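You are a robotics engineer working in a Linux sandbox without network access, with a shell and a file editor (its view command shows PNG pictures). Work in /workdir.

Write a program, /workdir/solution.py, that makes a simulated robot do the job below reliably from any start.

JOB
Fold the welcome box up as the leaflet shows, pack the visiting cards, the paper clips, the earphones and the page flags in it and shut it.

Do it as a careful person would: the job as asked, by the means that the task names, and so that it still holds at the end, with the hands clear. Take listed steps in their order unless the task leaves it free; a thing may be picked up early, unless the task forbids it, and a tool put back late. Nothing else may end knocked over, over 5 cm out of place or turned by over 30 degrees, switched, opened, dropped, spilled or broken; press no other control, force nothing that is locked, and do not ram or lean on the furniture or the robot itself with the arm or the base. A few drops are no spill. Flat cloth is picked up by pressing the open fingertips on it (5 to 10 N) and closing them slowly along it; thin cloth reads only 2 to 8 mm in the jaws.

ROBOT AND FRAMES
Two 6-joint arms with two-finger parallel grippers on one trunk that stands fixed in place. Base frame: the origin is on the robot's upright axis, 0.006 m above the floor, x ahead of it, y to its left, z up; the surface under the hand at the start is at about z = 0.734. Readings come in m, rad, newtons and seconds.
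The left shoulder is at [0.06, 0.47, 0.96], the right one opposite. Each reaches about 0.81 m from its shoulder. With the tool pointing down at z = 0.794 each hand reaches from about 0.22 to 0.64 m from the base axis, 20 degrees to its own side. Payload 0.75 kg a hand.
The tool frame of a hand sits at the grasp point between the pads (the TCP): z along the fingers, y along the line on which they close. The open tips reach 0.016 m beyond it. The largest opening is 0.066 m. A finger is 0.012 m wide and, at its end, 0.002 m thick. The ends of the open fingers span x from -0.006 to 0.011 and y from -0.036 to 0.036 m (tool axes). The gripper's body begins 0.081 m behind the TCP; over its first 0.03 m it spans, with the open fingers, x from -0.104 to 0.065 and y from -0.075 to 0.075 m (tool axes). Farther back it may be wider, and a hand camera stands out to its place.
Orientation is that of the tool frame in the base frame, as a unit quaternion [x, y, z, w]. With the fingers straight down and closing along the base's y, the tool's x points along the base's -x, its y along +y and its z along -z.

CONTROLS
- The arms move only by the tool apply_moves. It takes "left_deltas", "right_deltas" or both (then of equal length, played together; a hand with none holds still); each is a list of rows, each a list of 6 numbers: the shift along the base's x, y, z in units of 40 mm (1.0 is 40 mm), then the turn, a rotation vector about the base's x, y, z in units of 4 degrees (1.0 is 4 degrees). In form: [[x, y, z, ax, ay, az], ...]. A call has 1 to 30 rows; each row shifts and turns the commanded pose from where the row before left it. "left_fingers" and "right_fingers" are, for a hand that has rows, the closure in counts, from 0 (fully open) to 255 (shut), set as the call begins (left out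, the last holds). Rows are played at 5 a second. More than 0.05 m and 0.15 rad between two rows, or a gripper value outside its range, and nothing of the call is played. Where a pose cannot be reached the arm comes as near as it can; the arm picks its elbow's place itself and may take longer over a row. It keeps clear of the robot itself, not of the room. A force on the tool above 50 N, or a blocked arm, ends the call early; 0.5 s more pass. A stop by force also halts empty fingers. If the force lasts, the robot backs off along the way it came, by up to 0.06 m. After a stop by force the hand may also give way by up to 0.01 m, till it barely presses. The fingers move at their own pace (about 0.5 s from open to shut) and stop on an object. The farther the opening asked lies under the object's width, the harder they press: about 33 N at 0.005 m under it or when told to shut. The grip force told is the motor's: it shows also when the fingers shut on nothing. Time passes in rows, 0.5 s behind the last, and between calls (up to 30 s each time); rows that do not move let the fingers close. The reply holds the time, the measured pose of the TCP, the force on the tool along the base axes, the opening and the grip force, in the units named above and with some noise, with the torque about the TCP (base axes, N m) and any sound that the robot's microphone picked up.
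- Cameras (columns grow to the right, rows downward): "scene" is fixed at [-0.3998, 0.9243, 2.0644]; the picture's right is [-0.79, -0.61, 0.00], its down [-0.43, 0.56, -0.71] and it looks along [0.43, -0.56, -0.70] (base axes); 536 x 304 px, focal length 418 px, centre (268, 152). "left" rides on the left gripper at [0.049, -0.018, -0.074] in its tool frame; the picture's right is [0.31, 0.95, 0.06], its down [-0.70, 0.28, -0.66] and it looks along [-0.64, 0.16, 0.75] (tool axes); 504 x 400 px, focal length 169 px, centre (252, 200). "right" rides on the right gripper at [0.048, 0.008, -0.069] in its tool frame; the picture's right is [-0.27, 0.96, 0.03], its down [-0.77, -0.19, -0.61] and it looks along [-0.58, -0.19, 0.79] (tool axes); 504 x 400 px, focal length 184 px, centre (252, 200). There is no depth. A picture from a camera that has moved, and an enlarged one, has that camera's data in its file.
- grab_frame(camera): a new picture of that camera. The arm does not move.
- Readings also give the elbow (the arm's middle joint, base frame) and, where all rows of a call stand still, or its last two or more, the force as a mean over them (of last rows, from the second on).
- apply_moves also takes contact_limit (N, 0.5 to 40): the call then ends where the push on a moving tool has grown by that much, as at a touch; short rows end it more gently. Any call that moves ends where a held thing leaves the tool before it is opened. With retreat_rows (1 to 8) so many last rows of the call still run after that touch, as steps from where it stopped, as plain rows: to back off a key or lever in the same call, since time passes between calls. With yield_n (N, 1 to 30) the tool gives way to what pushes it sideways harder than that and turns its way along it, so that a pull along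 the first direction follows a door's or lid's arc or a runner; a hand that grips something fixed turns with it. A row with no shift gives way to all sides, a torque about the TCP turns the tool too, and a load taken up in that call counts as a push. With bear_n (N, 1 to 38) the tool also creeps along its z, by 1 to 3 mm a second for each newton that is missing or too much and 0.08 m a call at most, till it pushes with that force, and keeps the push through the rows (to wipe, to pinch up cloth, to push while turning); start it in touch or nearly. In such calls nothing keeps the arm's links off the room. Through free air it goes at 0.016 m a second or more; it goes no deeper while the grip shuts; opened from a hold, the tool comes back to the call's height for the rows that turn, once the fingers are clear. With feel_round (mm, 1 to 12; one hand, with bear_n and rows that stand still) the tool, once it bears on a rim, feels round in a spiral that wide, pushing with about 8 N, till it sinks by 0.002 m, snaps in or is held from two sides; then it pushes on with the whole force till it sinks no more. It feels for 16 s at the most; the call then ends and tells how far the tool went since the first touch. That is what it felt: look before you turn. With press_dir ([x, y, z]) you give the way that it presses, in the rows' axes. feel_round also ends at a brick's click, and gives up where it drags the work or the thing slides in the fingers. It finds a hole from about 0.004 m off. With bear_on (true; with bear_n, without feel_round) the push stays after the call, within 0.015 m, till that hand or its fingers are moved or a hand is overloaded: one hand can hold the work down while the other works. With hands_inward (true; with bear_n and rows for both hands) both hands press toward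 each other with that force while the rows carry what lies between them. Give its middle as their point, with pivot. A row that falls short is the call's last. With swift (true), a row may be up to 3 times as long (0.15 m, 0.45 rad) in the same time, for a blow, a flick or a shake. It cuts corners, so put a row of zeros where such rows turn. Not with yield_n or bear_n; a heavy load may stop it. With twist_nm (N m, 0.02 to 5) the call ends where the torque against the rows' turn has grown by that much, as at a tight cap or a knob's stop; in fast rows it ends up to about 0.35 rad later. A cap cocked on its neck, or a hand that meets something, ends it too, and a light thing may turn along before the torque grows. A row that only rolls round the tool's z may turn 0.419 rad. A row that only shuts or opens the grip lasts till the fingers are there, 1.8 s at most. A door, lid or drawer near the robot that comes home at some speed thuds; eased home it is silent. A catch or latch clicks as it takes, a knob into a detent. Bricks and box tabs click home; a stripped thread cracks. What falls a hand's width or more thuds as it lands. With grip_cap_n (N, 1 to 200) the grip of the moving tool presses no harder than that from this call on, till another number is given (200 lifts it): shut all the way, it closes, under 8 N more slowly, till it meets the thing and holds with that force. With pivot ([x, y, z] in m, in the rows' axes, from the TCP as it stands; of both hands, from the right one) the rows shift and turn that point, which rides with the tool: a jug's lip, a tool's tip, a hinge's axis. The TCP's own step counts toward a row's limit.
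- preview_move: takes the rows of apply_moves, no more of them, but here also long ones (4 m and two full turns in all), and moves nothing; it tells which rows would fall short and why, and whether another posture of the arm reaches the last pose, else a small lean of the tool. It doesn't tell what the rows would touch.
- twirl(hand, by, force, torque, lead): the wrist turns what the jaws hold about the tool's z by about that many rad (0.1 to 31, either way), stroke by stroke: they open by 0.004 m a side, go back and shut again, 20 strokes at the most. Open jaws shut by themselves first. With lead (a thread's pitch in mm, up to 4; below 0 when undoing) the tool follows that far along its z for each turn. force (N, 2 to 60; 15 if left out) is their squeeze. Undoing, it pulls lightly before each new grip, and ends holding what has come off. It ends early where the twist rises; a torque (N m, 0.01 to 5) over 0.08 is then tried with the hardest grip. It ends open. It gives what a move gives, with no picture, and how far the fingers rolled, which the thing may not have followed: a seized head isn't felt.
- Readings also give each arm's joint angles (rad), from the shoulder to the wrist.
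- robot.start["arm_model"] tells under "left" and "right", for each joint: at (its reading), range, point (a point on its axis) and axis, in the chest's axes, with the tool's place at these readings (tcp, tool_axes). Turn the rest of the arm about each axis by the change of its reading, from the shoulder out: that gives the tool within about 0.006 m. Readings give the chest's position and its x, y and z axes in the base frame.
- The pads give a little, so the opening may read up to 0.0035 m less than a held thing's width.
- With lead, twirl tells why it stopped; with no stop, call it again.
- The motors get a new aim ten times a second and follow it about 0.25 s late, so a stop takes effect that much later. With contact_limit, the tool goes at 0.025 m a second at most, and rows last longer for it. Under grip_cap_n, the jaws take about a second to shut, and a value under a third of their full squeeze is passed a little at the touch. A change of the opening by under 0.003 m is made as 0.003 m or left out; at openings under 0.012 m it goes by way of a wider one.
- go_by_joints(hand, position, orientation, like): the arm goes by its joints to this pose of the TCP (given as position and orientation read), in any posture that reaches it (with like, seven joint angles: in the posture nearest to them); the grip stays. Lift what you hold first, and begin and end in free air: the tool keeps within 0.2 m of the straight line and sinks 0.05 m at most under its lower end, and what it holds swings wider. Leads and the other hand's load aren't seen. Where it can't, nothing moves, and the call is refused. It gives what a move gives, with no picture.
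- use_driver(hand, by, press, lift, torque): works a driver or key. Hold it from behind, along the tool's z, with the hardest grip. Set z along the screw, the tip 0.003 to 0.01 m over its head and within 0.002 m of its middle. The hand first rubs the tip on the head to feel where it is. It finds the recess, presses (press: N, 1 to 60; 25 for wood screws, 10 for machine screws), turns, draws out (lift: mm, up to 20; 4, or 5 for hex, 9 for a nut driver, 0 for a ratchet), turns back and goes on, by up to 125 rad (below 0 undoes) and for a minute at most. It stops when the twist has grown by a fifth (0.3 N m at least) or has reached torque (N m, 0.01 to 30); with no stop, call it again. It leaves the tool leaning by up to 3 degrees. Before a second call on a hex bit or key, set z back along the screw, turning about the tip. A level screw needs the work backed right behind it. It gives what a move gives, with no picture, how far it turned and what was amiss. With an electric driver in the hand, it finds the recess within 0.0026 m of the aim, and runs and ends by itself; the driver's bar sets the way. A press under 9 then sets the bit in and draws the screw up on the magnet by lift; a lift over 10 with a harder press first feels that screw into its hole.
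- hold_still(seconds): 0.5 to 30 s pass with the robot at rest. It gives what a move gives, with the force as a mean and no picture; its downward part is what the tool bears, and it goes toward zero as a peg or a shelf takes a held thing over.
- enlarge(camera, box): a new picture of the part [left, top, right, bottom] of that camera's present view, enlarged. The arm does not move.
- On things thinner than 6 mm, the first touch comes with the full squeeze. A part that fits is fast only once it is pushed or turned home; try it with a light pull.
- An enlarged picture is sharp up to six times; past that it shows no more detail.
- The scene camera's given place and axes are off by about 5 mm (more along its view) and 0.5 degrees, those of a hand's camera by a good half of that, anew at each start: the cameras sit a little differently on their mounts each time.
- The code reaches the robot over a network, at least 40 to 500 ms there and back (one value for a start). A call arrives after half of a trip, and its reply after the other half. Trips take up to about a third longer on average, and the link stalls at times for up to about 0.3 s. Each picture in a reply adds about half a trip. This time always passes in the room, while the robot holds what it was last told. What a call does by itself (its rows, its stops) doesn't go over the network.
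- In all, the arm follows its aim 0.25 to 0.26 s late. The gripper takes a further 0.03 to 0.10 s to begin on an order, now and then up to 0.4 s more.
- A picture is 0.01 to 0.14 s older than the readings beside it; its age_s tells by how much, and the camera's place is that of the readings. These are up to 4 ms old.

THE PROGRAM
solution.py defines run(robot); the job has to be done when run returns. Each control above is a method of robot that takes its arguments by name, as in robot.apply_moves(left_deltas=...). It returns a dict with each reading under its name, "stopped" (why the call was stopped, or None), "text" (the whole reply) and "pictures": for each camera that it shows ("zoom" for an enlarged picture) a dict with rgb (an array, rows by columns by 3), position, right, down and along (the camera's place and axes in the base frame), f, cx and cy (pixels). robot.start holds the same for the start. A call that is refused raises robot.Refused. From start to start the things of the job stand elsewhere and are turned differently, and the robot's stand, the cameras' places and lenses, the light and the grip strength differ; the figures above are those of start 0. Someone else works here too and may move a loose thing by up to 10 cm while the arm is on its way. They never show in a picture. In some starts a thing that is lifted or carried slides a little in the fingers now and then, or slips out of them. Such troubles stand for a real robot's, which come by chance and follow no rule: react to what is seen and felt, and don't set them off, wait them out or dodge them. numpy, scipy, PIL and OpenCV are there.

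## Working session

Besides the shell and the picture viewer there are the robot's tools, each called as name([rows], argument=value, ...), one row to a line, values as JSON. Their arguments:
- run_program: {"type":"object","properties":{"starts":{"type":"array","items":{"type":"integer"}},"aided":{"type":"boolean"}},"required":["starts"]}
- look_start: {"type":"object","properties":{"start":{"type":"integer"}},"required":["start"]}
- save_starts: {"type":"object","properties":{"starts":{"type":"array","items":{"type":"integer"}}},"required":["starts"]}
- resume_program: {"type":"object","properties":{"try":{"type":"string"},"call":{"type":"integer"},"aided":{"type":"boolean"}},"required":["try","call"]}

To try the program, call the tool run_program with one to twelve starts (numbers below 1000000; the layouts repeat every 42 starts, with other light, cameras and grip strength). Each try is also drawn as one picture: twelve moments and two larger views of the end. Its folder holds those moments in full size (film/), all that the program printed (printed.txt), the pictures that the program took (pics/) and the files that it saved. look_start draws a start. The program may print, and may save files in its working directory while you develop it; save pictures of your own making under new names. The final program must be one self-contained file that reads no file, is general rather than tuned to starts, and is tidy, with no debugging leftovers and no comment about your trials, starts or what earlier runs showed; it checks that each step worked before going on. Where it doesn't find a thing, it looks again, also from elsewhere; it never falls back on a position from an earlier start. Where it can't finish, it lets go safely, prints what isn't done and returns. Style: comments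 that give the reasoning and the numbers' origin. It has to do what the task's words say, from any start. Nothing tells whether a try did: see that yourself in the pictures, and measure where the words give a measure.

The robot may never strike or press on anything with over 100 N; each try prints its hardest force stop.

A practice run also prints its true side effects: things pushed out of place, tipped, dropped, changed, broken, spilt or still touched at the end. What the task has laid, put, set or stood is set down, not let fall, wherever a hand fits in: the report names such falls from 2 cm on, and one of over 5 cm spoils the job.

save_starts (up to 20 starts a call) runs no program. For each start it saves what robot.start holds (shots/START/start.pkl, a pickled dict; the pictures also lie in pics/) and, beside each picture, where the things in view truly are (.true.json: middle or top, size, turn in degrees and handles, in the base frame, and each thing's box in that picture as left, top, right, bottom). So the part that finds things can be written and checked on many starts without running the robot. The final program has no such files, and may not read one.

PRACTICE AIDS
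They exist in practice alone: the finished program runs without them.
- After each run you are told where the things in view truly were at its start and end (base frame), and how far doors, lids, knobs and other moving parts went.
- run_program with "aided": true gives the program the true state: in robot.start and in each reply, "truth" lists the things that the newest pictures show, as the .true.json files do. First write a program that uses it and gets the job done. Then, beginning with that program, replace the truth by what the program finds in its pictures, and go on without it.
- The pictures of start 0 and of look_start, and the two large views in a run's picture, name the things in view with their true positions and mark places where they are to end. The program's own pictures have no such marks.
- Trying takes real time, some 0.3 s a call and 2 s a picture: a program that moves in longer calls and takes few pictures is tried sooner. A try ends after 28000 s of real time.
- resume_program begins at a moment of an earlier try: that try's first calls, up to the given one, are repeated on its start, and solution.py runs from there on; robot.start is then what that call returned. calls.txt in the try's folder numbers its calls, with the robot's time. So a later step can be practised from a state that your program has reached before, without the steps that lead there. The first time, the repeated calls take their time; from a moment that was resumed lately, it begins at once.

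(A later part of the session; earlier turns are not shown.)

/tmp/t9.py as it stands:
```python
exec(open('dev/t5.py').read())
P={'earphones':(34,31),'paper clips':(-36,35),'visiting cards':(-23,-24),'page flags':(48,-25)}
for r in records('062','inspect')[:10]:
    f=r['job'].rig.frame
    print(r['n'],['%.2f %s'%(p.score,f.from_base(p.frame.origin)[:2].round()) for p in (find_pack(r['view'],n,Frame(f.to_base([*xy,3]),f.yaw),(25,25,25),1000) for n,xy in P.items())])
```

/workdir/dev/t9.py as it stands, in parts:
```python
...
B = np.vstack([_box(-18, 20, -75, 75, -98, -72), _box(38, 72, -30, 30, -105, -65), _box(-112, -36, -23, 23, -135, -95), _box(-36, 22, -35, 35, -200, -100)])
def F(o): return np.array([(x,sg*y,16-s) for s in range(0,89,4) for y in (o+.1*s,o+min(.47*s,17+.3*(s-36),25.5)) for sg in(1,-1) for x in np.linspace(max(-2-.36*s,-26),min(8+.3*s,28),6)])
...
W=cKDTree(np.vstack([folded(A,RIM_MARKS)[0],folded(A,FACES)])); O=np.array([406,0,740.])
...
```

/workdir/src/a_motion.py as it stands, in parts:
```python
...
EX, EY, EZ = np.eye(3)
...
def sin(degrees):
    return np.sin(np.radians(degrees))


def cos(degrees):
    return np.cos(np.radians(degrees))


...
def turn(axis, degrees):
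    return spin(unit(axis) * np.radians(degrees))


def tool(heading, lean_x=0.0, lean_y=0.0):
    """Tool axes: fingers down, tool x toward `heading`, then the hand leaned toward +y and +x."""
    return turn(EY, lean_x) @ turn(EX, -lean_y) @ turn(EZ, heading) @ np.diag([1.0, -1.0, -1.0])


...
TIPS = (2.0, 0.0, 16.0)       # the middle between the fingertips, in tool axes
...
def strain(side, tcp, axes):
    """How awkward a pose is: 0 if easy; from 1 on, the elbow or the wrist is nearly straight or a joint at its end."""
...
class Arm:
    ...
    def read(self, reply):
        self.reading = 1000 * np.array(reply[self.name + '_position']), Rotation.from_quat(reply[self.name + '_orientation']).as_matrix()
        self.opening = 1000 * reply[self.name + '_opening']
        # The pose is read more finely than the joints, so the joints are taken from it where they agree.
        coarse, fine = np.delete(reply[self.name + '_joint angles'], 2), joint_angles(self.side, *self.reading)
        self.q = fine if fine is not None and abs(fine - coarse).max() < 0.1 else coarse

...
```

```bash
cd /workdir && cat src/e_pack.py; cat src/c_eyes.py
```

```text
# ======================================================================== packing

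# The hand as boxes in tool axes, from the pictures: the fingers' middle, their rail and the two cameras.
BULK = np.array([[(-20, -20, -35), (23, 20, -25)], [(-18, -75, -98), (20, 75, -72)],
                 [(38, -30, -105), (72, 30, -65)], [(-112, -23, -135), (-36, 23, -95)]])
# The hand may lean about the line on which its jaws close: the pack stays level.
GRIPS = [tool(heading, lean) for heading in (0, 180) for lean in range(-24, 25, 6)]
PADS, PAD_HEIGHT = (2.0, 0.0, 10.0), 12 * EZ      # the fingertips end 6 mm over the table
# The packs lie in one layer, in two rows. The jaws close across the rows, and at the height of the rim a
# finger is 20 mm thick: that sets how near the back and the front wall a pack's face can be put.
ROWS = ('visiting cards', 'page flags'), ('earphones', 'paper clips')
ROW_FACES = {1: 56.0, -1: -52.0}
# A pack's place: on the far (+1) or near `side` of the x where its row's packs meet, at the back (+1) or front `end`.
Slot = namedtuple('Slot', 'name seam side end')


def discomfort(arm, frame, axes, obstacles):
    """How badly a grip at `frame` suits an arm; from about 1 on, a joint is at its end or the hand touches something."""
    axes = frame.axes @ axes
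    tcp = frame.to_base(PAD_HEIGHT) - axes @ PADS
    # The robot's platform ends at x = 185, 80 mm over the table. The leaflet slopes back from x = 570 or
    # farther, and no pack lies more than 50 mm behind its foot.
    x, y, z = frame.origin
    room = [(185, 80), *[(max(570, x - 50) + 0.73 * up, up) for up in (90, 120, 150)]]
    points = (np.vstack([obstacles, [(ahead, y + aside, z + up) for ahead, up in room for aside in range(-120, 121, 20)]]) - tcp) @ axes
    gap = np.maximum(BULK[:, None, 0] - points, points - BULK[:, None, 1]).max(2).min()
    return strain(arm.side, tcp + 40 * EZ, axes) + (max(20 - gap, 0) / 25) ** 3 + axes[2, 0] ** 2


class Packer:
    def __init__(self, rig, eyes):
        self.rig, self.eyes, self.views, self.guesses = rig, eyes, [], {}
        self.slots, self.missing = [], set(PACKS)

    def survey(self, names, across=350):
        """Looks over the table on both sides, and lists for each pack where it may be, the likeliest place first."""
        self.views = []
        for arm in self.rig.arms:
            for ahead in (140, 40, -60):
                self.eyes.visit(arm, (180, -8 * (ahead > 0), 0.1 * (350 - across)), (ahead, across, 250))
                self.views.append(self.eyes.view(arm))
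            self.eyes.park(arm)
        for name in names:
            seen = [find_pack([view], name, Frame([view.place[0] + 110, across * view.arm.side, self.rig.frame.origin[2]]), (170, 260, 90), 15000)
                    for view in self.views]
            self.guesses[name] = sorted([pack for pack in seen if pack.score > 0.3], key=lambda pack: -pack.score)

    def plan(self, pack, goals):
        """The arm, the grip and the goal (either way round) that suit best, after their discomfort."""
        box = self.rig.frame.to_base(folded(self.eyes.angles, RIM_MARKS)[0, ::3])
        options = []
        for arm in self.rig.arms:
            for axes in GRIPS:
                taking = discomfort(arm, pack.frame, axes, box)
                options += [(taking + discomfort(arm, goal, axes, box), arm, axes, goal)
                            for either in goals if taking < 4 for goal in (either, either.moved(0, 0, 180))]
        return min(options, key=lambda option: option[0], default=(99.0, None, None, None))

    def take(self, name, goals):
        """Picks a pack up; gives the arm, its grip and the goal that it has chosen."""
        sweeps = [350, 120, 420]
        for _ in range(12):
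            if not self.guesses[name]:
                if not sweeps:
                    break
                self.survey([name], sweeps.pop(0))
                continue
            guess = self.guesses[name].pop(0)
            cost, arm, axes, goal = self.plan(guess, goals)
            if cost > 4:
                continue
            for other in self.rig.arms:
                if other is not arm and abs(other.tcp[1]) < 300:
                    self.eyes.park(other)
            # Close up it is seen more finely, but in the hand's shadow: so look from two heights.
            views = []
            for height in (150, 90):
                arm.swing(axes, PAD_HEIGHT - height * axes[:, 2], PADS, guess.frame, WIDE)
                views.append(self.eyes.view(arm))
            pack = find_pack(views, name, guess.frame, (20, 20, 20), 1000)
            # It may have been moved even between these looks.
            latest = find_pack(views[1:], name, pack.frame, (4, 4, 4), 100)
            if latest.score > 0.22 and pack.score > max(0.35, 0.7 * latest.score):
                if self.grasp(arm, pack, axes):
                    self.guesses[name] = [pack]
                    return arm, axes, goal
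            else:
                pack = max((find_pack([view], name, guess.frame, (130, 130, 90), 12000) for view in views), key=lambda pack: pack.score)
            if pack.score > 0.35:
                self.guesses[name].insert(0, pack)
            arm.nudge(60 * EZ)
        raise Trouble('the %s could not be picked up' % name)

    def grasp(self, arm, pack, axes):
        arm.go(axes, PAD_HEIGHT + 28 * EZ, tip=PADS, frame=pack.frame, opening=pack.size[1] + 16)
        arm.settle(1.2)
        arm.nudge(-28 * EZ, step=5)
        if arm.lag()[2] > -6:       # else a finger stands on the pack
            arm.nudge(*[ZERO] * 6, opening=0, grip_cap_n=12)
            if abs(arm.opening - pack.size[1]) < 6:
                return True
        arm.nudge(ZERO, ZERO, ZERO, 80 * EZ, opening=WIDE, grip_cap_n=200)
        return False

    def move(self, name, goals, way=None):
        """Carries a pack to one of some goals and sets it down. A pack that slips out is fetched again.

        `way` gives the pack's path through free air and then its way down, as places of its foot,
        each with the hand's lean toward its own side.
        """
        for _ in range(5):
            arm, axes, goal = self.take(name, goals)
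            pack = self.guesses[name][0]
            paths = way(arm, pack) if way else ([(goal.origin + 42 * EZ, 0)], [(goal.origin - 2 * EZ, 0)])
            over, down = ([Aim(foot + PAD_HEIGHT, turn(EX, -lean * arm.side) @ goal.axes @ axes, PADS) for foot, lean in path] for path in paths)

            def held():
                return arm.opening > pack.size[1] - 8

            arm.nudge(42 * EZ, step=10)
            if held():
                arm.nudge((paths[0][0][0][2] - pack.frame.origin[2] - 42) * EZ)
            if not held():
                arm.nudge(max(120 - arm.where()[2], 0) * EZ, opening=WIDE, grip_cap_n=200)
                continue
            arm.swing(over[0].axes, over[0].point, PADS, Frame())
            arm.follow(over, 15, frame=Frame())
            if held():
                arm.settle(1.2)
                arm.follow(down, 4, frame=Frame())
            arrived = held()
            arm.nudge(ZERO, ZERO, ZERO, opening=max(arm.opening, pack.size[1]) + 4, grip_cap_n=200)
            if arrived:
                arm.nudge(25 * EZ, step=5)
            arm.follow(over[::-1], 20, frame=Frame())
            arm.nudge(max(120 - arm.where()[2], 0) * EZ)
            self.eyes.park(arm)
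            if arrived:
                self.guesses[name] = [pack._replace(frame=goal)]
                return
        raise Trouble('the %s kept slipping out of the fingers' % name)

    def clear(self, zones):
        """Sets aside every pack that lies in one of these convex zones of the table."""
        def gap(frame, size):
            corners = frame.to_base([(x, y, 0) * size / 2 for x in (-1, 0, 1) for y in (-1, 0, 1)])
            return -max(cv2.pointPolygonTest(zone, corner[:2], True) for zone in zones for corner in corners)

        for _ in range(8):
            self.survey(PACKS)
            in_the_way = [found[0] for found in self.guesses.values() if found and gap(found[0].frame, found[0].size) < 25]
            if not in_the_way:
                return
            pack = in_the_way[0]
            side, masks = np.sign(pack.frame.origin[1]), [view.table() for view in self.views]
            # Bare table under the pack and under the open fingers beside it.
            patch = np.array([(x, y, 0) for x in np.linspace(-0.5, 0.5, 15) for y in np.linspace(-0.5, 0.5, 15)]) * (pack.size + [30, 40, 0])
            spots = []
            for spot in (Frame([x, side * y, pack.frame.origin[2]], yaw) for x in range(340, 621, 20) for y in range(290, 431, 20) for yaw in (0, 90)):
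                bare = np.max([sample(mask, view.pixels(spot.to_base(patch))[None]) for view, mask in zip(self.views, masks)], axis=0).mean()
                spots.append((20 * (1 - bare) + max(40 - gap(spot, pack.size), 0) / 8 + norm(spot.origin - pack.frame.origin) / 1000, spot))
            spots.sort(key=lambda spot: spot[0])
            self.move(pack.name, [spot for cost, spot in spots[:8] if cost < spots[0][0] + 0.3])

    def place_in(self, slot, size):
        """The middle of a pack's foot in its slot, in the box's frame."""
        return np.array([slot.seam + slot.side * (size[0] / 2 + 2.5), ROW_FACES[slot.end] - slot.end * size[1] / 2, CARD])

    def goal_in(self, slot, size):
        return Frame(self.rig.frame.to_base(self.place_in(slot, size)), self.rig.frame.yaw)

    def arrange(self):
        """Gives each pack its slot, the back row first, in the arrangement that suits the arms best."""
        self.survey(PACKS)
        for name in PACKS:
            for across in until(lambda: self.guesses[name], (420, 250, 120), 'the %s are not to be seen' % name):
                self.survey([name], across)
        packs, options = {name: found[0] for name, found in self.guesses.items()}, []
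        for rows, *sides in product((ROWS, ROWS[::-1]), (1, -1), (1, -1)):
            slots = []
            for (long, short), side, end in zip(rows, sides, (1, -1)):
                seam = side * (packs[short].size[0] - packs[long].size[0]) / 2
                slots += [Slot(long, seam, side, end), Slot(short, seam, -side, end)]
            options.append((sum(self.plan(packs[slot.name], [self.goal_in(slot, packs[slot.name].size)])[0] for slot in slots), slots))
        return min(options)[1]

    def put_in(self, slot):
        box = self.rig.frame

        def way(arm, pack):
            x, y, floor = self.place_in(slot, pack.size)
            wide = x + 5 * slot.side        # it comes down clear of its neighbour
            if slot.end > 0:
                down = [(wide, y - 15, 62), (wide, y - 5, 10), (x, y, floor + 3), (x, y, floor - 2)]
            else:
                # The finger's sloping back slides down the front wall while the other one eases the back row away.
                down = [(wide, y - 9, 62), (wide, y - 8, 24), (wide, y - 3, 12), (x, y, floor + 3), (x, y, floor - 2)]
            over = [((wide, down[0][1] - 20, 100), 5)]
            if arm.side == box.hand:
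                # The back hand comes over the lid; so high up, it reaches far enough only with a lean.
                top = folded(self.eyes.angles, RIM_MARKS)[0, :, 2].max() + 30
                over = [((wide, 260, top), 0), ((wide, 60, top), 22), ((wide, -15, top - 40), 20), ((wide, min(down[0][1], 0), 110), 6)]
            return [(box.to_base(foot), lean) for foot, lean in over + [(down[0], 0)]], [(box.to_base(foot), 0) for foot in down]

        self.move(slot.name, [self.goal_in(slot, PACKS[slot.name])], way)

    def take_stock(self, views):
        """Notes which packs are not seen in the box."""
        self.missing = set()
        for slot in self.slots:
            found = [find_pack([view], slot.name, self.goal_in(slot, PACKS[slot.name]), (25, 25, 25), 1000) for view in views]
            if max(pack.score for pack in found) < 0.3:
                self.missing.add(slot.name)


# ======================================================================== looking about

# Where the box is folded: from here both hands reach every panel with the leans that they need.
WORK_X = 406.0
# Poses for calibration, (heading, lean_x, lean_y) and place, for the arm on the +y side of the work place.
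# They span the postures of the job, because what is left of the error grows with the distance from them.
SIGHTS = [((180, 0, 14), (0, 150, 160)), ((180, 0, 45), (0, 80, 110)), ((135, -15, 15), (0, 0, 170)),
          ((90, 10, 36), (70, 55, 110)), ((90, -10, 10), (-70, 55, 110)), ((90, 0, 55), (0, 60, 120)),
          ((180, 10, 0), (-20, 110, 150)), ((270, 10, 24), (60, 130, 110)), ((270, -10, 12), (-70, 130, 110)),
          ((270, 0, 40), (0, 0, 100))]
# How large the errors of the readings run, in the order of Arm.zero, give, shift and seat (the task
# gives some mm and 2 to 6 degrees in all; the forearm and the wrist have most of it).
ERRORS = np.array([12, 6, 8, 40, 20, 40] + [0, 0.5, 0.5, 5, 5, 0] + [3000] * 3 + [3000] * 3 + [4] * 3) / 1000
# How far a box on the table may be off in shift (mm) and turn (rad).
LEVEL = [8, 8, 0.5, 0.002, 0.002, 0.05]


class Eyes:
    def __init__(self, rig):
        self.rig, self.angles = rig, defaultdict(float)
        pictures = rig.robot.start['pictures']
        self.white = {name: white_of(picture) for name, picture in pictures.items()}

    def view(self, arm=None):
        name = arm.name if arm else 'scene'
        return View(self.rig.robot.grab_frame(camera=name)['pictures'][name], self.white[name], arm)

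    def visit(self, arm, lean, point):
        """Goes to a pose that is given for the arm on the +y side of the work place."""
        arm.swing(tool(*lean), point, frame=Frame([WORK_X, 0, self.rig.frame.origin[2]], 0, arm.side), opening=WIDE)

    def park(self, arm):
        self.visit(arm, (180, 0, 0), (-20, 400, 220))

    def find_blank(self):
        views = [self.view(arm) for arm in (None, *self.rig.arms)]
        frame, _ = locate_box(views, Frame([WORK_X, 0, 740]), {}, (150, 250, 180), 12000)
        # The blank is symmetric, so one with its lid toward -y is the mirror image of one with it toward +y.
        hand = 1 if cos(frame.yaw) > 0 else -1
        self.rig.frame = Frame(frame.origin, (frame.yaw + 90) % 180 - 90, hand)

    def calibrate(self):
        """Finds the errors of both arms' readings, with the flat blank as the target."""
        views = []
        for arm in self.rig.arms:
            self.park(arm)
        for arm in self.rig.arms:
            for lean, point in SIGHTS:
                self.visit(arm, lean, point)
                views.append(self.view(arm))
            self.park(arm)
        self.fit_errors(views)

    def fit_errors(self, views):
        rig, rough, sightings = self.rig, self.rig.frame, []
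        for view in views:
            frame, _ = locate_box([view], rough, {}, (50, 50, 10), 1000)
            fit = fit_box([view], frame, {}, (20, 20, 20, 0.1, 0.1, 0.1), reaches=(25, 16, 12, 8, 5, 3, 2))
            if fit.points > 60 and fit.share > 0.6:
                # The arm itself stands within about 0.6 mm and 2 mrad of its model.
                lever = np.eye(6)
                lever[:3, 3:] = np.cross(np.eye(3), fit.shift - frame.from_base(view.place)).T
                scatter = fit.covariance + lever @ np.diag([0.6] * 3 + [0.002] * 3) ** 2 @ lever.T
                sightings.append((view, (frame.to_base(fit.shift) - view.place) @ view.axes,
                                  view.axes.T @ frame.axes @ spin(fit.swing), np.linalg.cholesky(np.linalg.inv(scatter)).T))

        def misses(x):
            for arm, errors in zip(rig.arms, x[4:].reshape(2, -1) * ERRORS):
                arm.zero, arm.give, arm.shift, arm.seat = np.split(errors, [6, 12, 15])
                arm.aim_here()
            rig.frame = frame = Frame(rough.origin + x[:3], rough.yaw + x[3], rough.hand)
            found = []
            for view, origin, axes, weights in sightings:
                view.correct()
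                found.append(weights @ np.append(frame.from_base(view.place + view.axes @ origin), spin_of(frame.axes.T @ view.axes @ axes)))
            return np.concatenate([*found, x[4:]])

        x = optimize.least_squares(misses, np.ones(4 + 2 * len(ERRORS)), max_nfev=5).x
        best = optimize.least_squares(misses, x, loss='cauchy', f_scale=2.0, max_nfev=12)
        return np.sqrt((misses(best.x)[:6 * len(sightings)].reshape(-1, 6) ** 2).mean(1))

    def track(self, views, loose=()):
        """Finds where the box has got to, allowing for some play in the `loose` creases; tells whether it is seen."""
        found = []
        for span in (None, (25, 25, 8), (130, 130, 45)):
            frame = locate_box(views, self.rig.frame, self.angles, span)[0] if span else self.rig.frame
            fit = fit_box(views, frame, self.angles, LEVEL + [15] * len(loose), loose)
            found.append((fit, frame.moved(*fit.shift[:2], np.degrees(fit.swing[2]))))
        fit, frame = max(found, key=lambda pair: pair[0].points)
        seen = fit.points >= 50 and fit.share >= 0.6
        if seen:
            self.rig.frame = frame
        return seen

    def measure(self, views, names):
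        """Finds how far one crease, or two in a row, are bent.

        The cut edges show also a panel that stands over the box, but other edges can mimic them.
        So the silhouette decides between what they say, what is expected and a crease that has stayed flat.
        """
        frame, options = self.rig.frame, []
        for guess in (*scan_creases(views, frame, self.angles, names), {name: self.angles[name] for name in names}, dict.fromkeys(names, 5.0)):
            angles = {**self.angles, **guess}
            if angles[names[0]] < 60 or 'lid' in names:       # the silhouette shows these angles more finely
                angles = fit_box(views, frame, angles, LEVEL + [8] * len(names), names, (8, 5, 3, 2)).angles
            options.append(angles)
        # A later option has to be better by more than the area's noise, about 0.3 %.
        self.angles.update(options[np.argmax([card_covered(views, frame, angles) * 0.997 ** rank for rank, angles in enumerate(options)])])
```

```bash
cd /workdir && cat dev/harness.py; cat l.sh l2.sh st.sh; sh l.sh 277 310 070_start16 | cut -c1-260
```

```text
# ---- dev harness
import pickle, sys
np.set_printoptions(precision=1, suppress=True, linewidth=200)
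CAL = {16: dict(left=[-5.9, 4.0, -7.5, 23.8, -9.2, 23.7, -0.0, -6.0, -5.2, -2.9, -2.5, 0.1, -2.8, 2.0, -1.2, -0.1, 0.0, -2.8, -5.9], right=[-13.4, 1.5, -7.8, 46.3, -12.1, -42.3, 4.7, -0.4, -3.6, -0.8, -3.7, -0.1, -3.4, -4.0, -3.7, 0.0, -0.0, -4.9, -2.4], box=([0.3665, -0.0171, 0.7478], -2.35)),
 12: dict(left=[13.5, 0.9, -0.4, -47.7, 16.0, -32.5, 1.2, -2.1, 1.1, -3.9, -4.3, 0.6, 2.4, -2.4, -2.8, 0.1, -0.2, -3.3, -6.0], right=[5.3, 1.7, 1.4, -21.4, 4.4, 67.2, 1.1, 3.0, -2.5, -2.4, -2.5, 0.3, 1.4, 1.1, 0.2, 0.0, -0.3, -4.5, -4.0], box=([0.4034, -0.0115, 0.7418], -13.2))}
SHORT = {'left side': 'LS', 'right side': 'RS', 'left front ear': 'LF', 'right front ear': 'RF', 'left back ear': 'LB', 'right back ear': 'RB', 'front wall': 'FW', 'wall top': 'WT', 'inner wall': 'IW', 'back wall': 'BW', 'lid': 'LID', 'left lid wing': 'LW', 'right lid wing': 'RW', 'lid flap': 'FL'}
def _box(x0, x1, y0, y1, z0, z1, st=8):
    g = np.stack(np.meshgrid(*[np.linspace(a, b, int(abs(b - a) / st) + 2) for a, b in ((x0, x1), (y0, y1), (z0, z1))], indexing='ij'), -1)
    m = np.ones(g.shape[:3], bool); m[1:-1, 1:-1, 1:-1] = False
    return g[m]
_BODY = np.vstack([_box(-18, 20, -75, 75, -98, -72), _box(38, 72, -30, 30, -105, -65), _box(-112, -36, -23, 23, -135, -95), _box(-36, 22, -35, 35, -200, -100)])
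def _cloud(arm, o):
    P = Posture(arm.side, joint_angles(arm.side, arm.tcp, arm.axes)); T, R, pt = P.tcp, P.axes, P.joint_points; f = []
    for s in range(0, 89, 4):
        for y in (o + .1 * s, o + min(.47 * s, 17 + .3 * (s - 36), 25.5)):
            for x in np.linspace(max(-2 - .36 * s, -26), min(8 + .3 * s, 28), 4): f += [(x, y, 16 - s), (x, -y, 16 - s)]
    a = (pt[3] + (pt[2] - pt[3]) * np.linspace(0, 1, 20)[:, None])[:, None] + np.vstack([np.eye(3), -np.eye(3)]) * 30
    return T + np.array(f) @ R.T, np.vstack([T + _BODY @ R.T, a.reshape(-1, 3)])
import io
class _P(pickle.Pickler):
    def persistent_id(p, o): return 'spy' if type(o) is Spy else 'ZERO' if type(o) is View else o.__name__ if isinstance(o, type) and globals().get(o.__name__) is o else None
def freeze(o):
    b = io.BytesIO(); _P(b).dump(o); return b.getvalue()
class Spy:
    """wraps the robot: counts calls, logs, saves state"""
    def __init__(s, robot):
        s.robot = robot; s.start = robot.start; s.Refused = robot.Refused; s.n = 0; s.job = None; s.states = {}; s.th = {}; s.old = []; s.oldbox = ''
        s.dry = type(robot).__name__ == 'Dry'; s.f = open('/dev/null' if s.dry else 'log.txt', 'w'); s.note(robot.start); s.r = robot.start; s.op = {}; s.pics = []
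    def note(s, r):
        t = r.get('truth') or []
        if isinstance(t, dict): t = t['things']
        s.fresh = {x['name']: x for x in t}; s.th.update(s.fresh)
    def ang(s): return {b: s.th['welcome box ' + a]['now'] for a, b in SHORT.items() if 'welcome box ' + a in s.th}
    def frame(s):
        f = s.job.rig.frame; yaw = f.yaw
        if s.dry or 'welcome box' not in s.th: return f
        c = np.array(s.th['welcome box']['centre']) * 1000
        for n, sg, off in (('back wall', 0, (0, 81.5)), ('front wall', 180, (0, -81.6)), ('left side', 90, (-86.5, 0)), ('right side', -90, (86.5, 0))):
            if 'welcome box ' + n in s.fresh:
                t = s.fresh['welcome box ' + n]; a = t['axis']; yaw = np.degrees(np.arctan2(a[1], a[0])) - sg
                if 'welcome box' not in s.fresh: c = np.array(t['pivot']) * 1000 - turn(EZ, yaw) @ [*off, 0]
                yaw = (yaw + 90) % 180 - 90; break
        return Frame([c[0], c[1], f.origin[2]], yaw, f.hand)
    def changes(s):
        now = ['%s%.0f' % kv for kv in s.ang().items() if abs(kv[1]) > .5]; A = s.ang()
        if A.get('IW', 0) > 55 and (s.job.rig.sounds.count('click') < 2 or 'click' in s.r.get('text', '')):
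            c = np.cumsum([A['FW'], A['WT'], A['IW']]); now.append('tab%.1f,%.1f' % (-81.6 - cos(c) @ [49.3, 6.5, 49.9], 1.5 + sin(c) @ [49.3, 6.5, 49.9]))
        o = ' '.join(a for a in now if a not in s.old); s.old = now
        if 'welcome box' in s.th:
            f = s.frame(); g = s.job.rig.frame; v = ' box%.0f,%.0f,%.0f' % (*g.from_base(f.origin)[:2], (f.yaw - g.yaw) * g.hand) + (' tilt%d' % s.th['welcome box']['tilt'] if s.th['welcome box']['tilt'] else '')
            v = v.replace('-0', '0')
            if v != s.oldbox: o += v
            s.oldbox = v
        return o
    def __getattr__(s, name):
        def call(**k):
            r = getattr(s.robot, name)(**k); s.n += 1; s.note(r); s.k = k
            if name in ('grab_frame', 'enlarge'):
                s.f.write('%d %s %s %s\n' % (s.n, s.caller(), name, k['camera'])); s.pics.append(dict(n=s.n, caller=s.caller(), ang=s.ang(), th=dict(s.th), reply={**{a: b for a, b in r.items() if a not in ('truth', 'text')}, 'pictures': {c: {a: b for a, b in p.items() if a != 'rgb'} for c, p in r['pictures'].items()}}, job=None if s.dry else freeze(s.job)))
            else: s.r = r
            return r
        return call
    def caller(s):
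        f = sys._getframe(2); o = []
        while f and len(o) < 2:
            if type(f.f_locals.get('self')).__name__ not in ('Arm', 'Rig') and f.f_code.co_name not in ('_take', 'call', 'sweep', '<lambda>', 'g'): o.append(f.f_code.co_name)
            elif f.f_code.co_name in ('settle', 'touch', 'press', 'insist', 'give_way'): o.append(f.f_code.co_name)
            if f.f_code.co_name == 'run': break
            f = f.f_back
        return '.'.join(o[::-1])
    def close(s):
        s.states[s.n] = freeze(s.job); s.f.close()
        if not s.dry: pickle.dump((s.states, s.pics), open('state.pkl', 'wb'))
_take0, _set0, _follow0 = Rig.take, Arm.set_aim, Rig.follow
def _take(self, reply):
    s = self.robot
    if s.dry:
        for a in self.arms:
            P = Posture(a.side, a.q_aim); reply.update({a.name + '_position': P.tcp / 1000, a.name + '_orientation': Rotation.from_matrix(P.axes).as_quat(), a.name + '_joint angles': np.insert(a.q_aim, 2, 0), a.name + '_opening': max(s.op.get(a.name, 66), 8) / 1000})
    n = len(self.sounds); _take0(self, reply)
    if 'camera' in s.k: return
    arms = [a for a in self.arms if a.name + '_deltas' in s.k]; arms = [a for a in arms if a is not self.holder] or arms; o = ''
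    for a in arms: o += ' %s %.0f,%.0f,%.1f e%.0f,%.0f,%.0f' % (a.name[0].upper(), *a.where(), *(a.where() - a.aim().point)) + (' f%.0f,%.0f,%.0f' % tuple(a.aim().force) if a.force.any() else '') + ' F%.0f,%.0f,%.0f' % tuple(-np.array(reply[a.name + '_wrist_force']) @ self.frame.axes) + (' w%.1f' % a.opening if a.name + '_fingers' in s.k else '')
    s.f.write('%d %s%s %s %s%s\n' % (s.n, s.caller(), o.replace('-0,', '0,'), s.changes(), ' '.join(self.sounds[n:]), ' STOP ' + reply['stopped'][:70] if reply['stopped'] else ' '.join(l for l in reply['text'].splitlines() if not l.startswith(('left_', 'right_', 'chest', 'clock', 'heard', 'truth')) and 'joints allow' not in l)[:200])); s.f.flush()
def _set(self, point, axes, force):
    _set0(self, point, axes, force); s = self.rig.robot; q = self.q_aim
    if (q[2] < .35 or q[2] > 3.05 or q[4] < .25 or q[4] > 2.15 or abs(q[3]) > 3 or abs(q[5]) > 3 or q[1] > 1.18) and s.__dict__.get('w1') != s.n: s.w1 = s.n; print(s.n, 'UNREACH', s.caller(), self.name, self.aim().point.round(), q.round(2).tolist(), file=sys.stdout if s.dry else s.f)
    if s.dry:
        from scipy.spatial import cKDTree
        C = [_cloud(a, s.op.get(a.name, 66) / 2) for a in self.rig.arms]
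        if len(C) < 2: return
        d = cKDTree(np.vstack(C[0])).query(np.vstack(C[1]))[0].min(); z = min(c[1][:, 2].min() for c in C) - self.rig.frame.origin[2]
        pf = min(np.maximum(c[1][:, 0] - 185, c[1][:, 2] - 830).min() for c in C)
        if min(d, z + 5, pf) < 10 and s.__dict__.get('w2') != s.n: s.w2 = s.n; print('WARN', s.n, s.caller(), 'hands %d table %d platform %d' % (d, z, pf), *[a.aim().point.round().astype(int).tolist() for a in self.rig.arms])
def _follow(self, paths, step=30.0, openings=None, **k):
    for a, w in (openings or {}).items(): self.robot.op[a.name] = w
    _follow0(self, paths, step, openings, **k)
Rig.take, Arm.set_aim, Rig.follow = _take, _set, _follow
def _saving(f):
    def g(self, *a, **k):
        f(self, *a, **k); s = self.robot
        if not s.dry: s.states[s.n] = freeze(s.job)
    return g
Rig.play, Rig.wait = _saving(Rig.play), _saving(Rig.wait)
def say(job, tag):
    s = job.rig.robot; print(s.n, tag, 't%.0f' % s.r['clock'], ' '.join('%s%.0f' % kv for kv in s.ang().items() if abs(kv[1]) > .5))
def shot(job, size=350, at=(0, 0, 30)):
    s = job.rig.robot
    if 'sc' not in s.__dict__: s.sc = s.grab_frame(camera='scene')['pictures']['scene']
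    p = s.sc; d = job.rig.frame.to_base(at) / 1000 - p['position']; z = d @ p['along']; u, v = p['cx'] + p['f'] * (d @ p['right']) / z, p['cy'] + p['f'] * (d @ p['down']) / z; h = size / 2000 * p['f'] / z
    s.enlarge(camera='scene', box=[int(max(0, u - h * 1.76)), int(max(0, v - h)), int(min(536, u + h * 1.76)), int(min(304, v + h))])
def given(job, n):
    c = CAL[n]; job.rig.frame = Frame(np.array(c['box'][0]) * 1000, c['box'][1]); job.rig.frame = job.rig.robot.frame()
    for a in job.rig.arms:
        x = np.array(c[a.name]); a.zero = x[:6] / 1000; a.give = np.r_[0, x[15:], 0] / 1000; a.shift = x[12:15]; a.aim_here()
def run(robot):
    s = Spy(robot)
    if s.dry: Arm.touch = lambda self, direction=-EZ, reach=8: self.nudge(6 * unit(direction)) or True
    if s.dry: Job.drag = lambda self: setattr(self.rig, 'frame', self.home)
    if s.dry:
        def take(self, name, goals):
            g = self.guesses[name][0]; cost, arm, axes, goal = self.plan(g, goals); print('WARN plan', name, arm.name, round(cost, 2), axes[:, 2].round(2), goal.origin, goal.yaw)
            arm.swing(axes, PAD_HEIGHT - 150 * axes[:, 2], PADS, g.frame, WIDE); arm.go(axes, PAD_HEIGHT, tip=PADS, frame=g.frame, opening=g.size[1]); return arm, axes, goal
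        Packer.take, Packer.survey, Packer.clear, Eyes.fit_errors = take, lambda *a: 0, lambda *a: 0, lambda *a: 0
    if s.dry and not STATE: Job.pack = lambda self: 0
    if STATE:
        class U(pickle.Unpickler):
            def persistent_load(u, n): return s if n == 'spy' else globals()[n]
        jobs = [(U(io.BytesIO(b)).load(), c) for b, c in STATE]
        job, CALL = jobs[0] if s.dry else min(jobs, key=lambda j: sum(norm(a.reading[0] - 1000 * np.array(robot.start[a.name + '_position'])) for a in j[0].rig.arms)); job.rig.robot = s
        if not hasattr(job, 'angles'): job.angles = job.eyes.angles = defaultdict(float, job.eyes.angles)
        if not s.dry:
            for a in job.rig.arms: a.read(robot.start)
    else: job = Job(Rig(s)); CALL = 0
    s.job = job; s.n = CALL
    if not s.dry: getattr(sys.stdout, 'reconfigure', dict)(line_buffering=True)
    try: experiment(job)
    except Exception as e:
        if s.dry: raise
        import traceback; traceback.print_exc(file=s.f); print('CRASH', s.n, repr(e)[:150])
    finally: s.close()
def _track(job): job.rig.frame = job.rig.robot.frame()
Job.track = _track
_etrack, _emeasure = Eyes.track, Eyes.measure
def _et(self, *a, **k):
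    s = self.rig.robot
    if s.dry: return True
    f = _etrack(self, *a, **k)
    g = s.frame(); h = self.rig.frame
    s.f.write('%d TRACK %s err %.0f,%.0f,%.1f at %.0f,%.0f,%.0f t%.0f\n' % (s.n, f, *(h.origin - g.origin)[:2], h.yaw - g.yaw, *h.origin[:2], h.yaw, s.r['clock'])); return f
def _em(self, views, names):
    s = self.rig.robot
    if s.dry: return
    _emeasure(self, views, names); h = self.rig.frame.hand
    s.f.write('%d MEASURE %s\n' % (s.n, ' '.join('%s=%.0f/%.0f' % (short(n, h), self.angles[n], s.ang().get(short(n, h), -99)) for n in names)))
Eyes.measure = _em
_insp = Job.inspect
def _in(self, *a, **k):
    v = _insp(self, *a, **k); s = self.rig.robot
    if not s.dry: s.states[s.n] = freeze(s.job)
    return v
Job.inspect = _in
def short(n, hand):
    if isinstance(n, str): return SHORT.get(n, 'FL')
    return SHORT[('right ' if n[1] * hand > 0 else 'left ') + n[0].replace('wing', 'lid wing')]
Eyes.track = _et
_fp = find_pack
def find_pack(views, name, frame, span, count=4000):
    p = _fp(views, name, frame, span, count); s = views[0].arm.rig.robot
    if not s.dry and span[0] < 160 and name in s.th:
        t = s.th[name]; s.f.write('%d PACK %s %d/%d %.2f err %.0f,%.0f,%.0f size %.0f,%.0f\n' % (s.n, name[-5:], len(views), span[0], p.score, *(p.frame.origin[:2] - 1000 * np.array(t['centre'][:2])), (p.frame.yaw - t['yaw'] + 45) % 90 - 45, *(np.sort(p.size[:2]) - 1000 * np.sort(t['size'][:2]))))
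    return p
# usage: l.sh from to [run]   lines of the newest log (without settling and looking)
d=${3:+runs/$3/}; d=${d:-$(ls -d runs/*/ | tail -n 1)}; awk -v a=$1 -v b=$2 '$1>=a && $1<=b' ${d}log.txt | grep -v "settle\|grab_frame\|inspect L\|inspect R\|park.visit" | sed 's/experiment\.//; s/^\([0-9]*\) [a-z_]*\./\1 /; s/  */ /g' | cut -c1-170
sh l.sh "$@" | sed 's/ F[-0-9,]* / /; s/push_wall_upright/pwu/; s/roll_inner_wall/roll/; s/pinch_walls/pinch/; s/raise_front_wall/rfw/; s/press_tabs/tabs/' | cut -c1-125
# usage: st.sh RUNGLOB   one line a step
for d in runs/$1*/; do echo "== $d $(grep -v '^[a-z]* *[a-z]* \[(' $d/printed.txt | cut -c1-150 | tail -n 6)"; grep "MEASURE\|STOP\|click\|TRACK False" $d/log.txt | sed 's/ MEASURE /:/; s/^\([0-9]*\) .*STOP \(.\{0,28\}\).*/\1:STOP(\2)/; s/^\([0-9]*\) [a-z_.]* [^c]*\(click.*\)/\1:\2/' | tr '\n' ' '; echo; done
278 let_go L 1,77,144.8 e0,1,-5 F0,0,5 LS91 RS92 RF90 LB78 RB78 FW90 WT66 IW114 tab-75.6,3.5 box-2,-2,0 
279 press_tabs L -62,-74,65.9 e-2,2,-4 F4,-12,-0 w0.0 tab-75.5,3.5 box-2,-1,0 
284 press_tabs L -60,-76,64.0 e0,0,4 F0,1,-2 tab-75.6,3.5 
285 touch L -60,-78,57.0 e0,-2,6 F1,2,-3 
286 press L -60,-73,53.7 e0,4,-3 f0,0,-14 F0,-2,-12 tab-75.5,3.5 
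287 press_tabs R 35,-77,5.7 e0,1,0 F8,7,-3 w13.2 LS88 RS88 WT69 IW107 tab-72.1,3.3 
288 press L -58,-71,53.6 e2,2,0 f0,0,-4 F0,2,3 IW106 tab-71.1,3.5 box-2,-2,0 
289 press L -60,-55,29.5 e-3,16,-24 f0,0,-18 F-1,1,-6 
290 press_tabs R 35,-77,5.8 e0,2,0 F-3,-3,-7 w8.4 WT71 IW109 tab-75.6,3.0 box-2,0,1 
291 press L -55,-50,26.8 e5,4,-2 f0,0,-18 F-7,13,-9 
292 press_tabs R 34,-76,5.4 e0,3,-0 F4,4,-2 w13.6 WT68 IW108 tab-72.4,3.4 box-3,0,0 
293 press L -53,-47,25.3 e2,3,-1 f0,0,-4 F1,0,4 WT67 tab-71.6,3.6 box-3,-1,0 
294 press L -51,-44,22.8 e2,3,-2 f0,0,-22 F-6,12,-18 tab-71.5,3.6 
295 press_tabs R 34,-76,5.7 e-1,3,-0 F1,0,-2 w8.0 WT72 tab-75.6,2.9 box-4,1,1 
296 press L -49,-39,20.4 e1,3,-2 f0,0,-22 F-5,11,-11 
297 press_tabs R 33,-75,5.3 e-2,4,-0 F4,4,-3 w13.6 WT69 tab-72.8,3.4 box-4,1,0 
298 press L -44,-32,18.0 e5,6,-1 f0,0,-4 F-1,1,4 WT68 tab-71.8,3.5 box-6,0,0 
299 press L -38,-14,2.8 e6,17,-15 f0,0,-26 F-6,5,-16 
300 press_tabs R 32,-76,4.7 e-2,3,-1 F1,1,-3 w8.4 WT70 IW110 tab-75.6,3.1 box-6,1,0 
301 press L -37,-14,2.8 e1,0,0 f0,0,-22 F-5,13,-8 tab-75.7,3.1 
302 press_tabs R 33,-74,4.9 e-2,5,-1 F1,1,-4 w13.6 WT67 IW108 tab-71.3,3.7 
303 press L -34,-12,3.7 e3,2,1 f0,0,-4 F-1,2,3 WT69 IW107 tab-71.5,3.5 box-6,1,1 
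304 press L -34,-10,2.9 e1,1,-1 f0,0,-26 F-4,9,-20 tab-71.4,3.5 
305 press_tabs R 34,-75,4.5 e-1,3,-1 F0,1,-2 w8.4 IW111 tab-75.6,3.2 
306 press L -34,-10,3.0 e0,0,0 f0,0,-23 F-5,11,-8 
307 press_tabs tab-75.6,3.3 box-6,2,1 
308 let_go L -27,142,119.0 e7,2,6 F-3,5,2 tab-75.5,3.3 
309 release_wall R 34,-75,4.7 e-1,3,-1 F0,0,-1 w35.6 RF89 FW87 WT58 IW89 tab-49.6,13.8 box-5,-10,0 
310 release_wall R 32,-78,101.7 e-2,0,-4 F1,-1,5 WT56 BW-2 LID-1 tab-48.2,15.4 box-6,-14,0 tilt3 
```

```bash
cd /workdir && cat dev/t9.py; cat dev/env.py; cat dev/t5.py; sed -n 1,75p src/b_vision.py
```

```text
exec(open('dev/env.py').read())
from scipy.spatial import cKDTree
def _box(x0, x1, y0, y1, z0, z1, st=6):
    g = np.stack(np.meshgrid(*[np.linspace(a, b, int(abs(b - a) / st) + 2) for a, b in ((x0, x1), (y0, y1), (z0, z1))], indexing='ij'), -1)
    m = np.ones(g.shape[:3], bool); m[1:-1, 1:-1, 1:-1] = False
    return g[m]
B = np.vstack([_box(-18, 20, -75, 75, -98, -72), _box(38, 72, -30, 30, -105, -65), _box(-112, -36, -23, 23, -135, -95), _box(-36, 22, -35, 35, -200, -100)])
def F(o): return np.array([(x,sg*y,16-s) for s in range(0,89,4) for y in (o+.1*s,o+min(.47*s,17+.3*(s-36),25.5)) for sg in(1,-1) for x in np.linspace(max(-2-.36*s,-26),min(8+.3*s,28),6)])
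A={n:90 for n in FRONT_WALLS+SIDE_WALLS+[('front ear',1),('front ear',-1)]}; A.update({('back ear',1):78,('back ear',-1):78})
W=cKDTree(np.vstack([folded(A,RIM_MARKS)[0],folded(A,FACES)])); O=np.array([406,0,740.])
out=[]
for xr,lr in product((38,48,56),(0,-6)):
  aR=tool(180,lr); tR=np.array([xr,-78,4])-aR@TIPS; R=cKDTree(tR+np.vstack([B,F(6)])@aR.T)
  for xl,yaw,hd in product((-30,-40,-50,-60),(-10,0,10,20),(0,180)):
    a=turn(EZ,yaw)@tool(hd,0,67); tip=np.array([2,8.5*np.sign(-a[2,1]),-2]); t=np.array([xl,-76,52])-a@tip
    d=R.query(t+np.vstack([B,F(0)])@a.T)[0].min(); w=W.query(t+B@a.T)[0].min()
    out.append((round(min(d,w+5)),round(d),round(w),xr,lr,xl,yaw,hd,round(strain(1,O+t,a),2),round(strain(-1,O+tR,aR),2)))
for o in sorted(out)[::-1][:14]: print(*o)
import sys,glob,pickle,json,time;sys.path.insert(0,'/workdir/dev')
exec(''.join(open(f).read() for f in sorted(glob.glob('/workdir/src/*.py'))))
from PIL import Image
from util import truth
np.set_printoptions(precision=1,suppress=True,linewidth=200)
def true_frame(th):
    loc={'lid':(0,207.2),'left lid wing':(-100.8,210.3),'right lid wing':(100.8,210.3),'lid flap':(0,303.6),'back wall':(0,106.1),'left back ear':(-111,105.7),'right back ear':(111,105.7),'left front ear':(-111,-107.5),'right front ear':(111,-107.5),'inner wall':(0,-161.8),'front wall':(0,-106.3),'wall top':(0,-134.2)}
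    A=np.array([v for k,v in loc.items() if 'welcome box '+k in th]);B=1000*np.array([th['welcome box '+k]['centre'][:2] for k in loc if 'welcome box '+k in th])
    a=A-A.mean(0);b=B-B.mean(0);ang=np.degrees(np.arctan2((a[:,0]*b[:,1]-a[:,1]*b[:,0]).sum(),(a*b).sum()));t=th['welcome box']
    return Frame(np.r_[B.mean(0)-turn(EZ,ang)[:2,:2]@A.mean(0),1000*(t['centre'][2]+sum(t['foot_top_z']))/3-1.5],ang)
def overlay(view,*sets,k=1):
    im=cv2.resize(np.uint8(np.clip(view.colour*170,0,255)),None,fx=k,fy=k)
    for P,c in zip(sets,[(0,0,255),(255,0,0),(0,255,0)]):
        for u,v in (view.pixels(P)[view.depth(P)>10]+.5)*k-.5:
            if abs(u)+abs(v)<5000: cv2.circle(im,(int(round(u)),int(round(v))),1,c,-1)
    return im
def sheet(ims,cols,scale=1,f='pics/m.png'):
    h=max(i.shape[0] for i in ims);w=max(i.shape[1] for i in ims);ims=[np.pad(i,((0,h-i.shape[0]),(0,w-i.shape[1]),(0,0))) for i in ims];ims+=[ims[0]*0]*(-len(ims)%cols)
    Image.fromarray(cv2.resize(np.vstack([np.hstack(ims[i:i+cols]) for i in range(0,len(ims),cols)]),None,fx=scale,fy=scale,interpolation=cv2.INTER_AREA)).save('/workdir/'+f)
import io
class _U(pickle.Unpickler):
    def persistent_load(u,n): return None if n=='spy' else globals()[n]
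def thaw(b): return _U(io.BytesIO(b)).load()
def records(run,who=''):
    d=glob.glob('/workdir/runs/%s*'%run)[0];out=[]
    F=sorted(glob.glob(d+'/pics/*.png'),key=lambda f:int(f.split('/')[-1].split('_')[0]));A=pickle.load(open(d+'/state.pkl','rb'))[1];F=F[-len(A):]
    for i,r in enumerate(A):
        if who not in r['caller']: continue
        (cam,p),=r['reply']['pictures'].items();f=[F[i]]
        if not f: continue
        p['rgb']=np.array(Image.open(f[0]).convert('RGB'));r['cam']=cam;r['pic']=p;r['job']=j=thaw(r['job'])
        arm={a.name:a for a in j.rig.arms}.get(cam);r['view']=View(p,j.eyes.white.get(cam,j.eyes.white['scene']),arm);out.append(r)
    return out
exec(open('dev/env.py').read())
NAMES={'LS':('side',-1),'RS':('side',1),'LF':('front ear',-1),'RF':('front ear',1),'LB':('back ear',-1),'RB':('back ear',1),'FW':'front wall','WT':'wall top','IW':'inner wall','BW':'back wall','LID':'lid','LW':('wing',-1),'RW':('wing',1),'FL':'flap'}
def true_angles(r):
    h=r['job'].rig.frame.hand
    return {(n if isinstance(n,str) else (n[0],n[1]*h)):v for n,v in ((NAMES[k],v) for k,v in r['ang'].items())}
if 't5' in sys.argv[0]:
    R=[r for r in records(sys.argv[1]) if str(r['n']) in sys.argv[2].split(',')]
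    sheet([overlay(r['view'],*([r['job'].rig.frame.to_base(folded(true_angles(r),RIM_MARKS)[0,::2])] if len(sys.argv)>4 else [])) for r in R],int(sys.argv[3]))


# ======================================================================== the blank
# The box's frame: origin on the table under the middle of the base, +y toward the lid, +x away from the robot.

CARD = 3.0      # thickness
# A panel of the flat blank hangs on `parent` by a crease that lies `crease` mm out along `out`.
# The outlines are measured from pictures of the blank, rectified to the table.
Panel = namedtuple('Panel', 'parent out crease outline')


def both_halves(*half):
    return [*half, *[(-x, y) for x, y in half[::-1]]]


def blank():
    panels = {
        'base': Panel(None, -EY, -81.5, both_halves((86.5, -81.6), (86.5, 81.5))),
        'front wall': Panel('base', -EY, 81.6, both_halves((88.5, -130.9), (88.5, -81.6))),
        'wall top': Panel('front wall', -EY, 130.9, both_halves((84.0, -137.4), (84.0, -130.9))),
        'inner wall': Panel('wall top', -EY, 137.4, both_halves((81.0, -184.3), (84.0, -137.4))),
        'back wall': Panel('base', EY, 81.5, both_halves((86.7, 81.5), (86.7, 130.6))),
        'lid': Panel('back wall', EY, 130.6, both_halves((82.8, 130.6), (82.8, 283.5))),
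        'flap': Panel('lid', EY, 283.5, both_halves((77.0, 283.5), (65.2, 325.5)))}
    paired = {
        'side': Panel('base', EX, 86.5, [(86.5, -79), (135.8, -79), (135.8, 79), (86.5, 79)]),
        'front ear': Panel('side', -EY, 78.0, [(90.2, -78), (90.2, -138), (123.5, -138), (133.8, -118), (133.8, -78)]),
        'back ear': Panel('side', EY, 78.0, [(90.2, 78), (90.2, 134.7), (123.5, 134.7), (133.8, 114.7), (133.8, 78)]),
        'tab': Panel('inner wall', -EY, 184.3, [(30, -184.3), (32, -187.3), (62.5, -187.3), (65.5, -184.3)]),
        'wing': Panel('lid', EX, 82.0, [(82, 137.5), (90, 139), (98, 144.7), (107.3, 154.6), (115.2, 166.5),
                                        (123.3, 183), (123.3, 262), (82, 278.4)])}
    for name, (parent, out, crease, outline) in paired.items():
        for side in (1, -1):      # far and near
            panels[name, side] = Panel((parent, side) if parent in paired else parent, out * [side, 1, 1], crease,
                                       [(side * x, y) for x, y in outline])
    return {name: panel._replace(outline=np.pad(panel.outline, ((0, 0), (0, 1)))) for name, panel in panels.items()}


def rim_of(outline, step=5.0):
    """Points along a convex outline, and the way out of it at each."""
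    points, normals = [], []
    for a, b in zip(outline, np.roll(outline, -1, axis=0)):
        count, normal = int(norm(b - a) / step), unit(np.cross(b - a, EZ))
        points += [a + (b - a) * (i + 0.5) / count for i in range(count)]
        normals += [normal * np.sign(normal @ (a - outline.mean(0)))] * count
    return np.array(points), np.array(normals)


def face_of(outline, step=15.0):
    """A grid of points inside an outline."""
    grid = [(x, y, 0.0) for x in np.arange(-135 + step / 2, 135, step) for y in np.arange(-178, 325, step)]
    return np.reshape([p for p in grid if cv2.pointPolygonTest(np.float32(outline[:, :2]), p[:2], False) > 0], (-1, 3))


BLANK = blank()
RIMS = {name: rim_of(panel.outline) for name, panel in BLANK.items()}
FACES = {name: face_of(panel.outline) for name, panel in BLANK.items()}


def folded(angles, points):
    """Where each panel's points get to when the creases are bent by `angles`; z counts from the card's middle."""
    poses = {None: (np.eye(3), CARD / 2 * EZ)}
    for name, panel in BLANK.items():
        axes, origin = poses[panel.parent]
        if angles.get(name):
            bend, pivot = turn(np.cross(panel.out, EZ), angles[name]), panel.crease * panel.out
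            axes, origin = axes @ bend, origin + axes @ (pivot - bend @ pivot)
        poses[name] = axes, origin
    return np.concatenate([own @ poses[name][0].T + poses[name][1] for name, own in points.items()], axis=-2)


# ======================================================================== seeing

def white_of(picture):
    """A camera's colour cast: the table and the walls are nearly grey, and they are the palest things in view."""
```

```bash
cd /workdir && python3 - <<'EOF'
s=open('dev/t9.py').read()
exec(s[:s.index('out=[]')])
out=[]
for xr,lr in product((38,50),(0,6)):
  aR=tool(180,lr); tR=np.array([xr,-78,4])-aR@TIPS; R=cKDTree(tR+np.vstack([B,F(6)])@aR.T)
  for xl,yaw,lx,ly in product((-35,-45,-55),(-10,0,10,20),(0,-15,-30,-45,-60),(70,)):
    # lx = roll about own axis; lean chosen so that lowest line is 3 deg from level
    sl=np.degrees(np.arctan(.3*cos(lx)+.47*abs(sin(lx))))
    for sg in (1,-1):
      a=turn(EZ,yaw)@tool(90+sg*lx,0,87-sl); s_=16; tip=np.array([8+.3*s_,.47*s_*np.sign(-a[2,1])*(lx!=0),16-s_]); t=np.array([xl,-76,52])-a@tip
      d=R.query(t+np.vstack([B,F(0)])@a.T)[0].min(); w=W.query(t+B@a.T)[0].min()
      out.append((round(min(d,w+5)),round(d),round(w),'xr',xr,lr,'xl',xl,'yaw',yaw,'hd',90+sg*lx,round(87-sl),round(strain(1,O+t,a),2),round(strain(-1,O+tR,aR),2)))
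for o in sorted(out)[::-1][:12]: print(*o)
print()
for o in sorted(o for o in out if o[11]==90)[::-1][:16:2]: print(*o)
print()
for o in sorted(o for o in out if o[4]==38 and o[5]==0)[::-1][:8]: print(*o)
EOF
```

```text
19 19 14 xr 50 6 xl -45 yaw 20 hd 45 58 1.67 0.05
18 23 13 xr 50 6 xl -55 yaw 20 hd 30 58 1.3 0.05
18 19 13 xr 50 0 xl -55 yaw 20 hd 30 58 1.3 0.0
16 16 13 xr 38 6 xl -55 yaw 20 hd 30 58 1.3 0.01
16 16 11 xr 50 6 xl -55 yaw 10 hd 60 61 2.2 0.05
15 25 10 xr 50 6 xl -55 yaw 20 hd 150 58 1.16 0.05
15 22 10 xr 50 6 xl -55 yaw 20 hd 45 58 1.46 0.05
15 17 10 xr 50 0 xl -55 yaw 20 hd 45 58 1.46 0.0
15 17 10 xr 38 6 xl -55 yaw 20 hd 45 58 1.46 0.01
15 16 10 xr 50 0 xl -55 yaw 20 hd 150 58 1.16 0.0
15 15 15 xr 50 6 xl -55 yaw 0 hd 75 65 0.05 0.05
15 15 14 xr 50 6 xl -45 yaw 10 hd 60 61 1.46 0.05

11 11 10 xr 50 6 xl -45 yaw 0 hd 90 70 0.0 0.05
8 16 3 xr 50 6 xl -45 yaw 10 hd 90 70 0.21 0.05
7 31 2 xr 50 6 xl -55 yaw 20 hd 90 70 2.26 0.05
7 22 2 xr 50 0 xl -55 yaw 20 hd 90 70 2.26 0.0
7 19 2 xr 38 6 xl -55 yaw 20 hd 90 70 2.26 0.01
7 11 2 xr 50 6 xl -35 yaw 20 hd 90 70 1.41 0.05
7 10 2 xr 38 0 xl -55 yaw 20 hd 90 70 2.26 0.0
7 7 13 xr 50 6 xl -55 yaw -10 hd 90 70 0.0 0.05

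7 10 2 xr 38 0 xl -55 yaw 20 hd 90 70 2.26 0.0
7 10 2 xr 38 0 xl -55 yaw 20 hd 90 70 2.26 0.0
7 9 2 xr 38 0 xl -55 yaw 20 hd 105 65 0.77 0.0
7 9 2 xr 38 0 xl -55 yaw 20 hd 60 61 3.02 0.0
7 8 2 xr 38 0 xl -55 yaw 20 hd 75 65 8.76 0.0
7 7 13 xr 38 0 xl -55 yaw 20 hd 30 58 1.3 0.0
7 7 10 xr 38 0 xl -55 yaw 20 hd 45 58 1.46 0.0
5 5 4 xr 38 0 xl -55 yaw 20 hd 135 58 1.11 0.0
```

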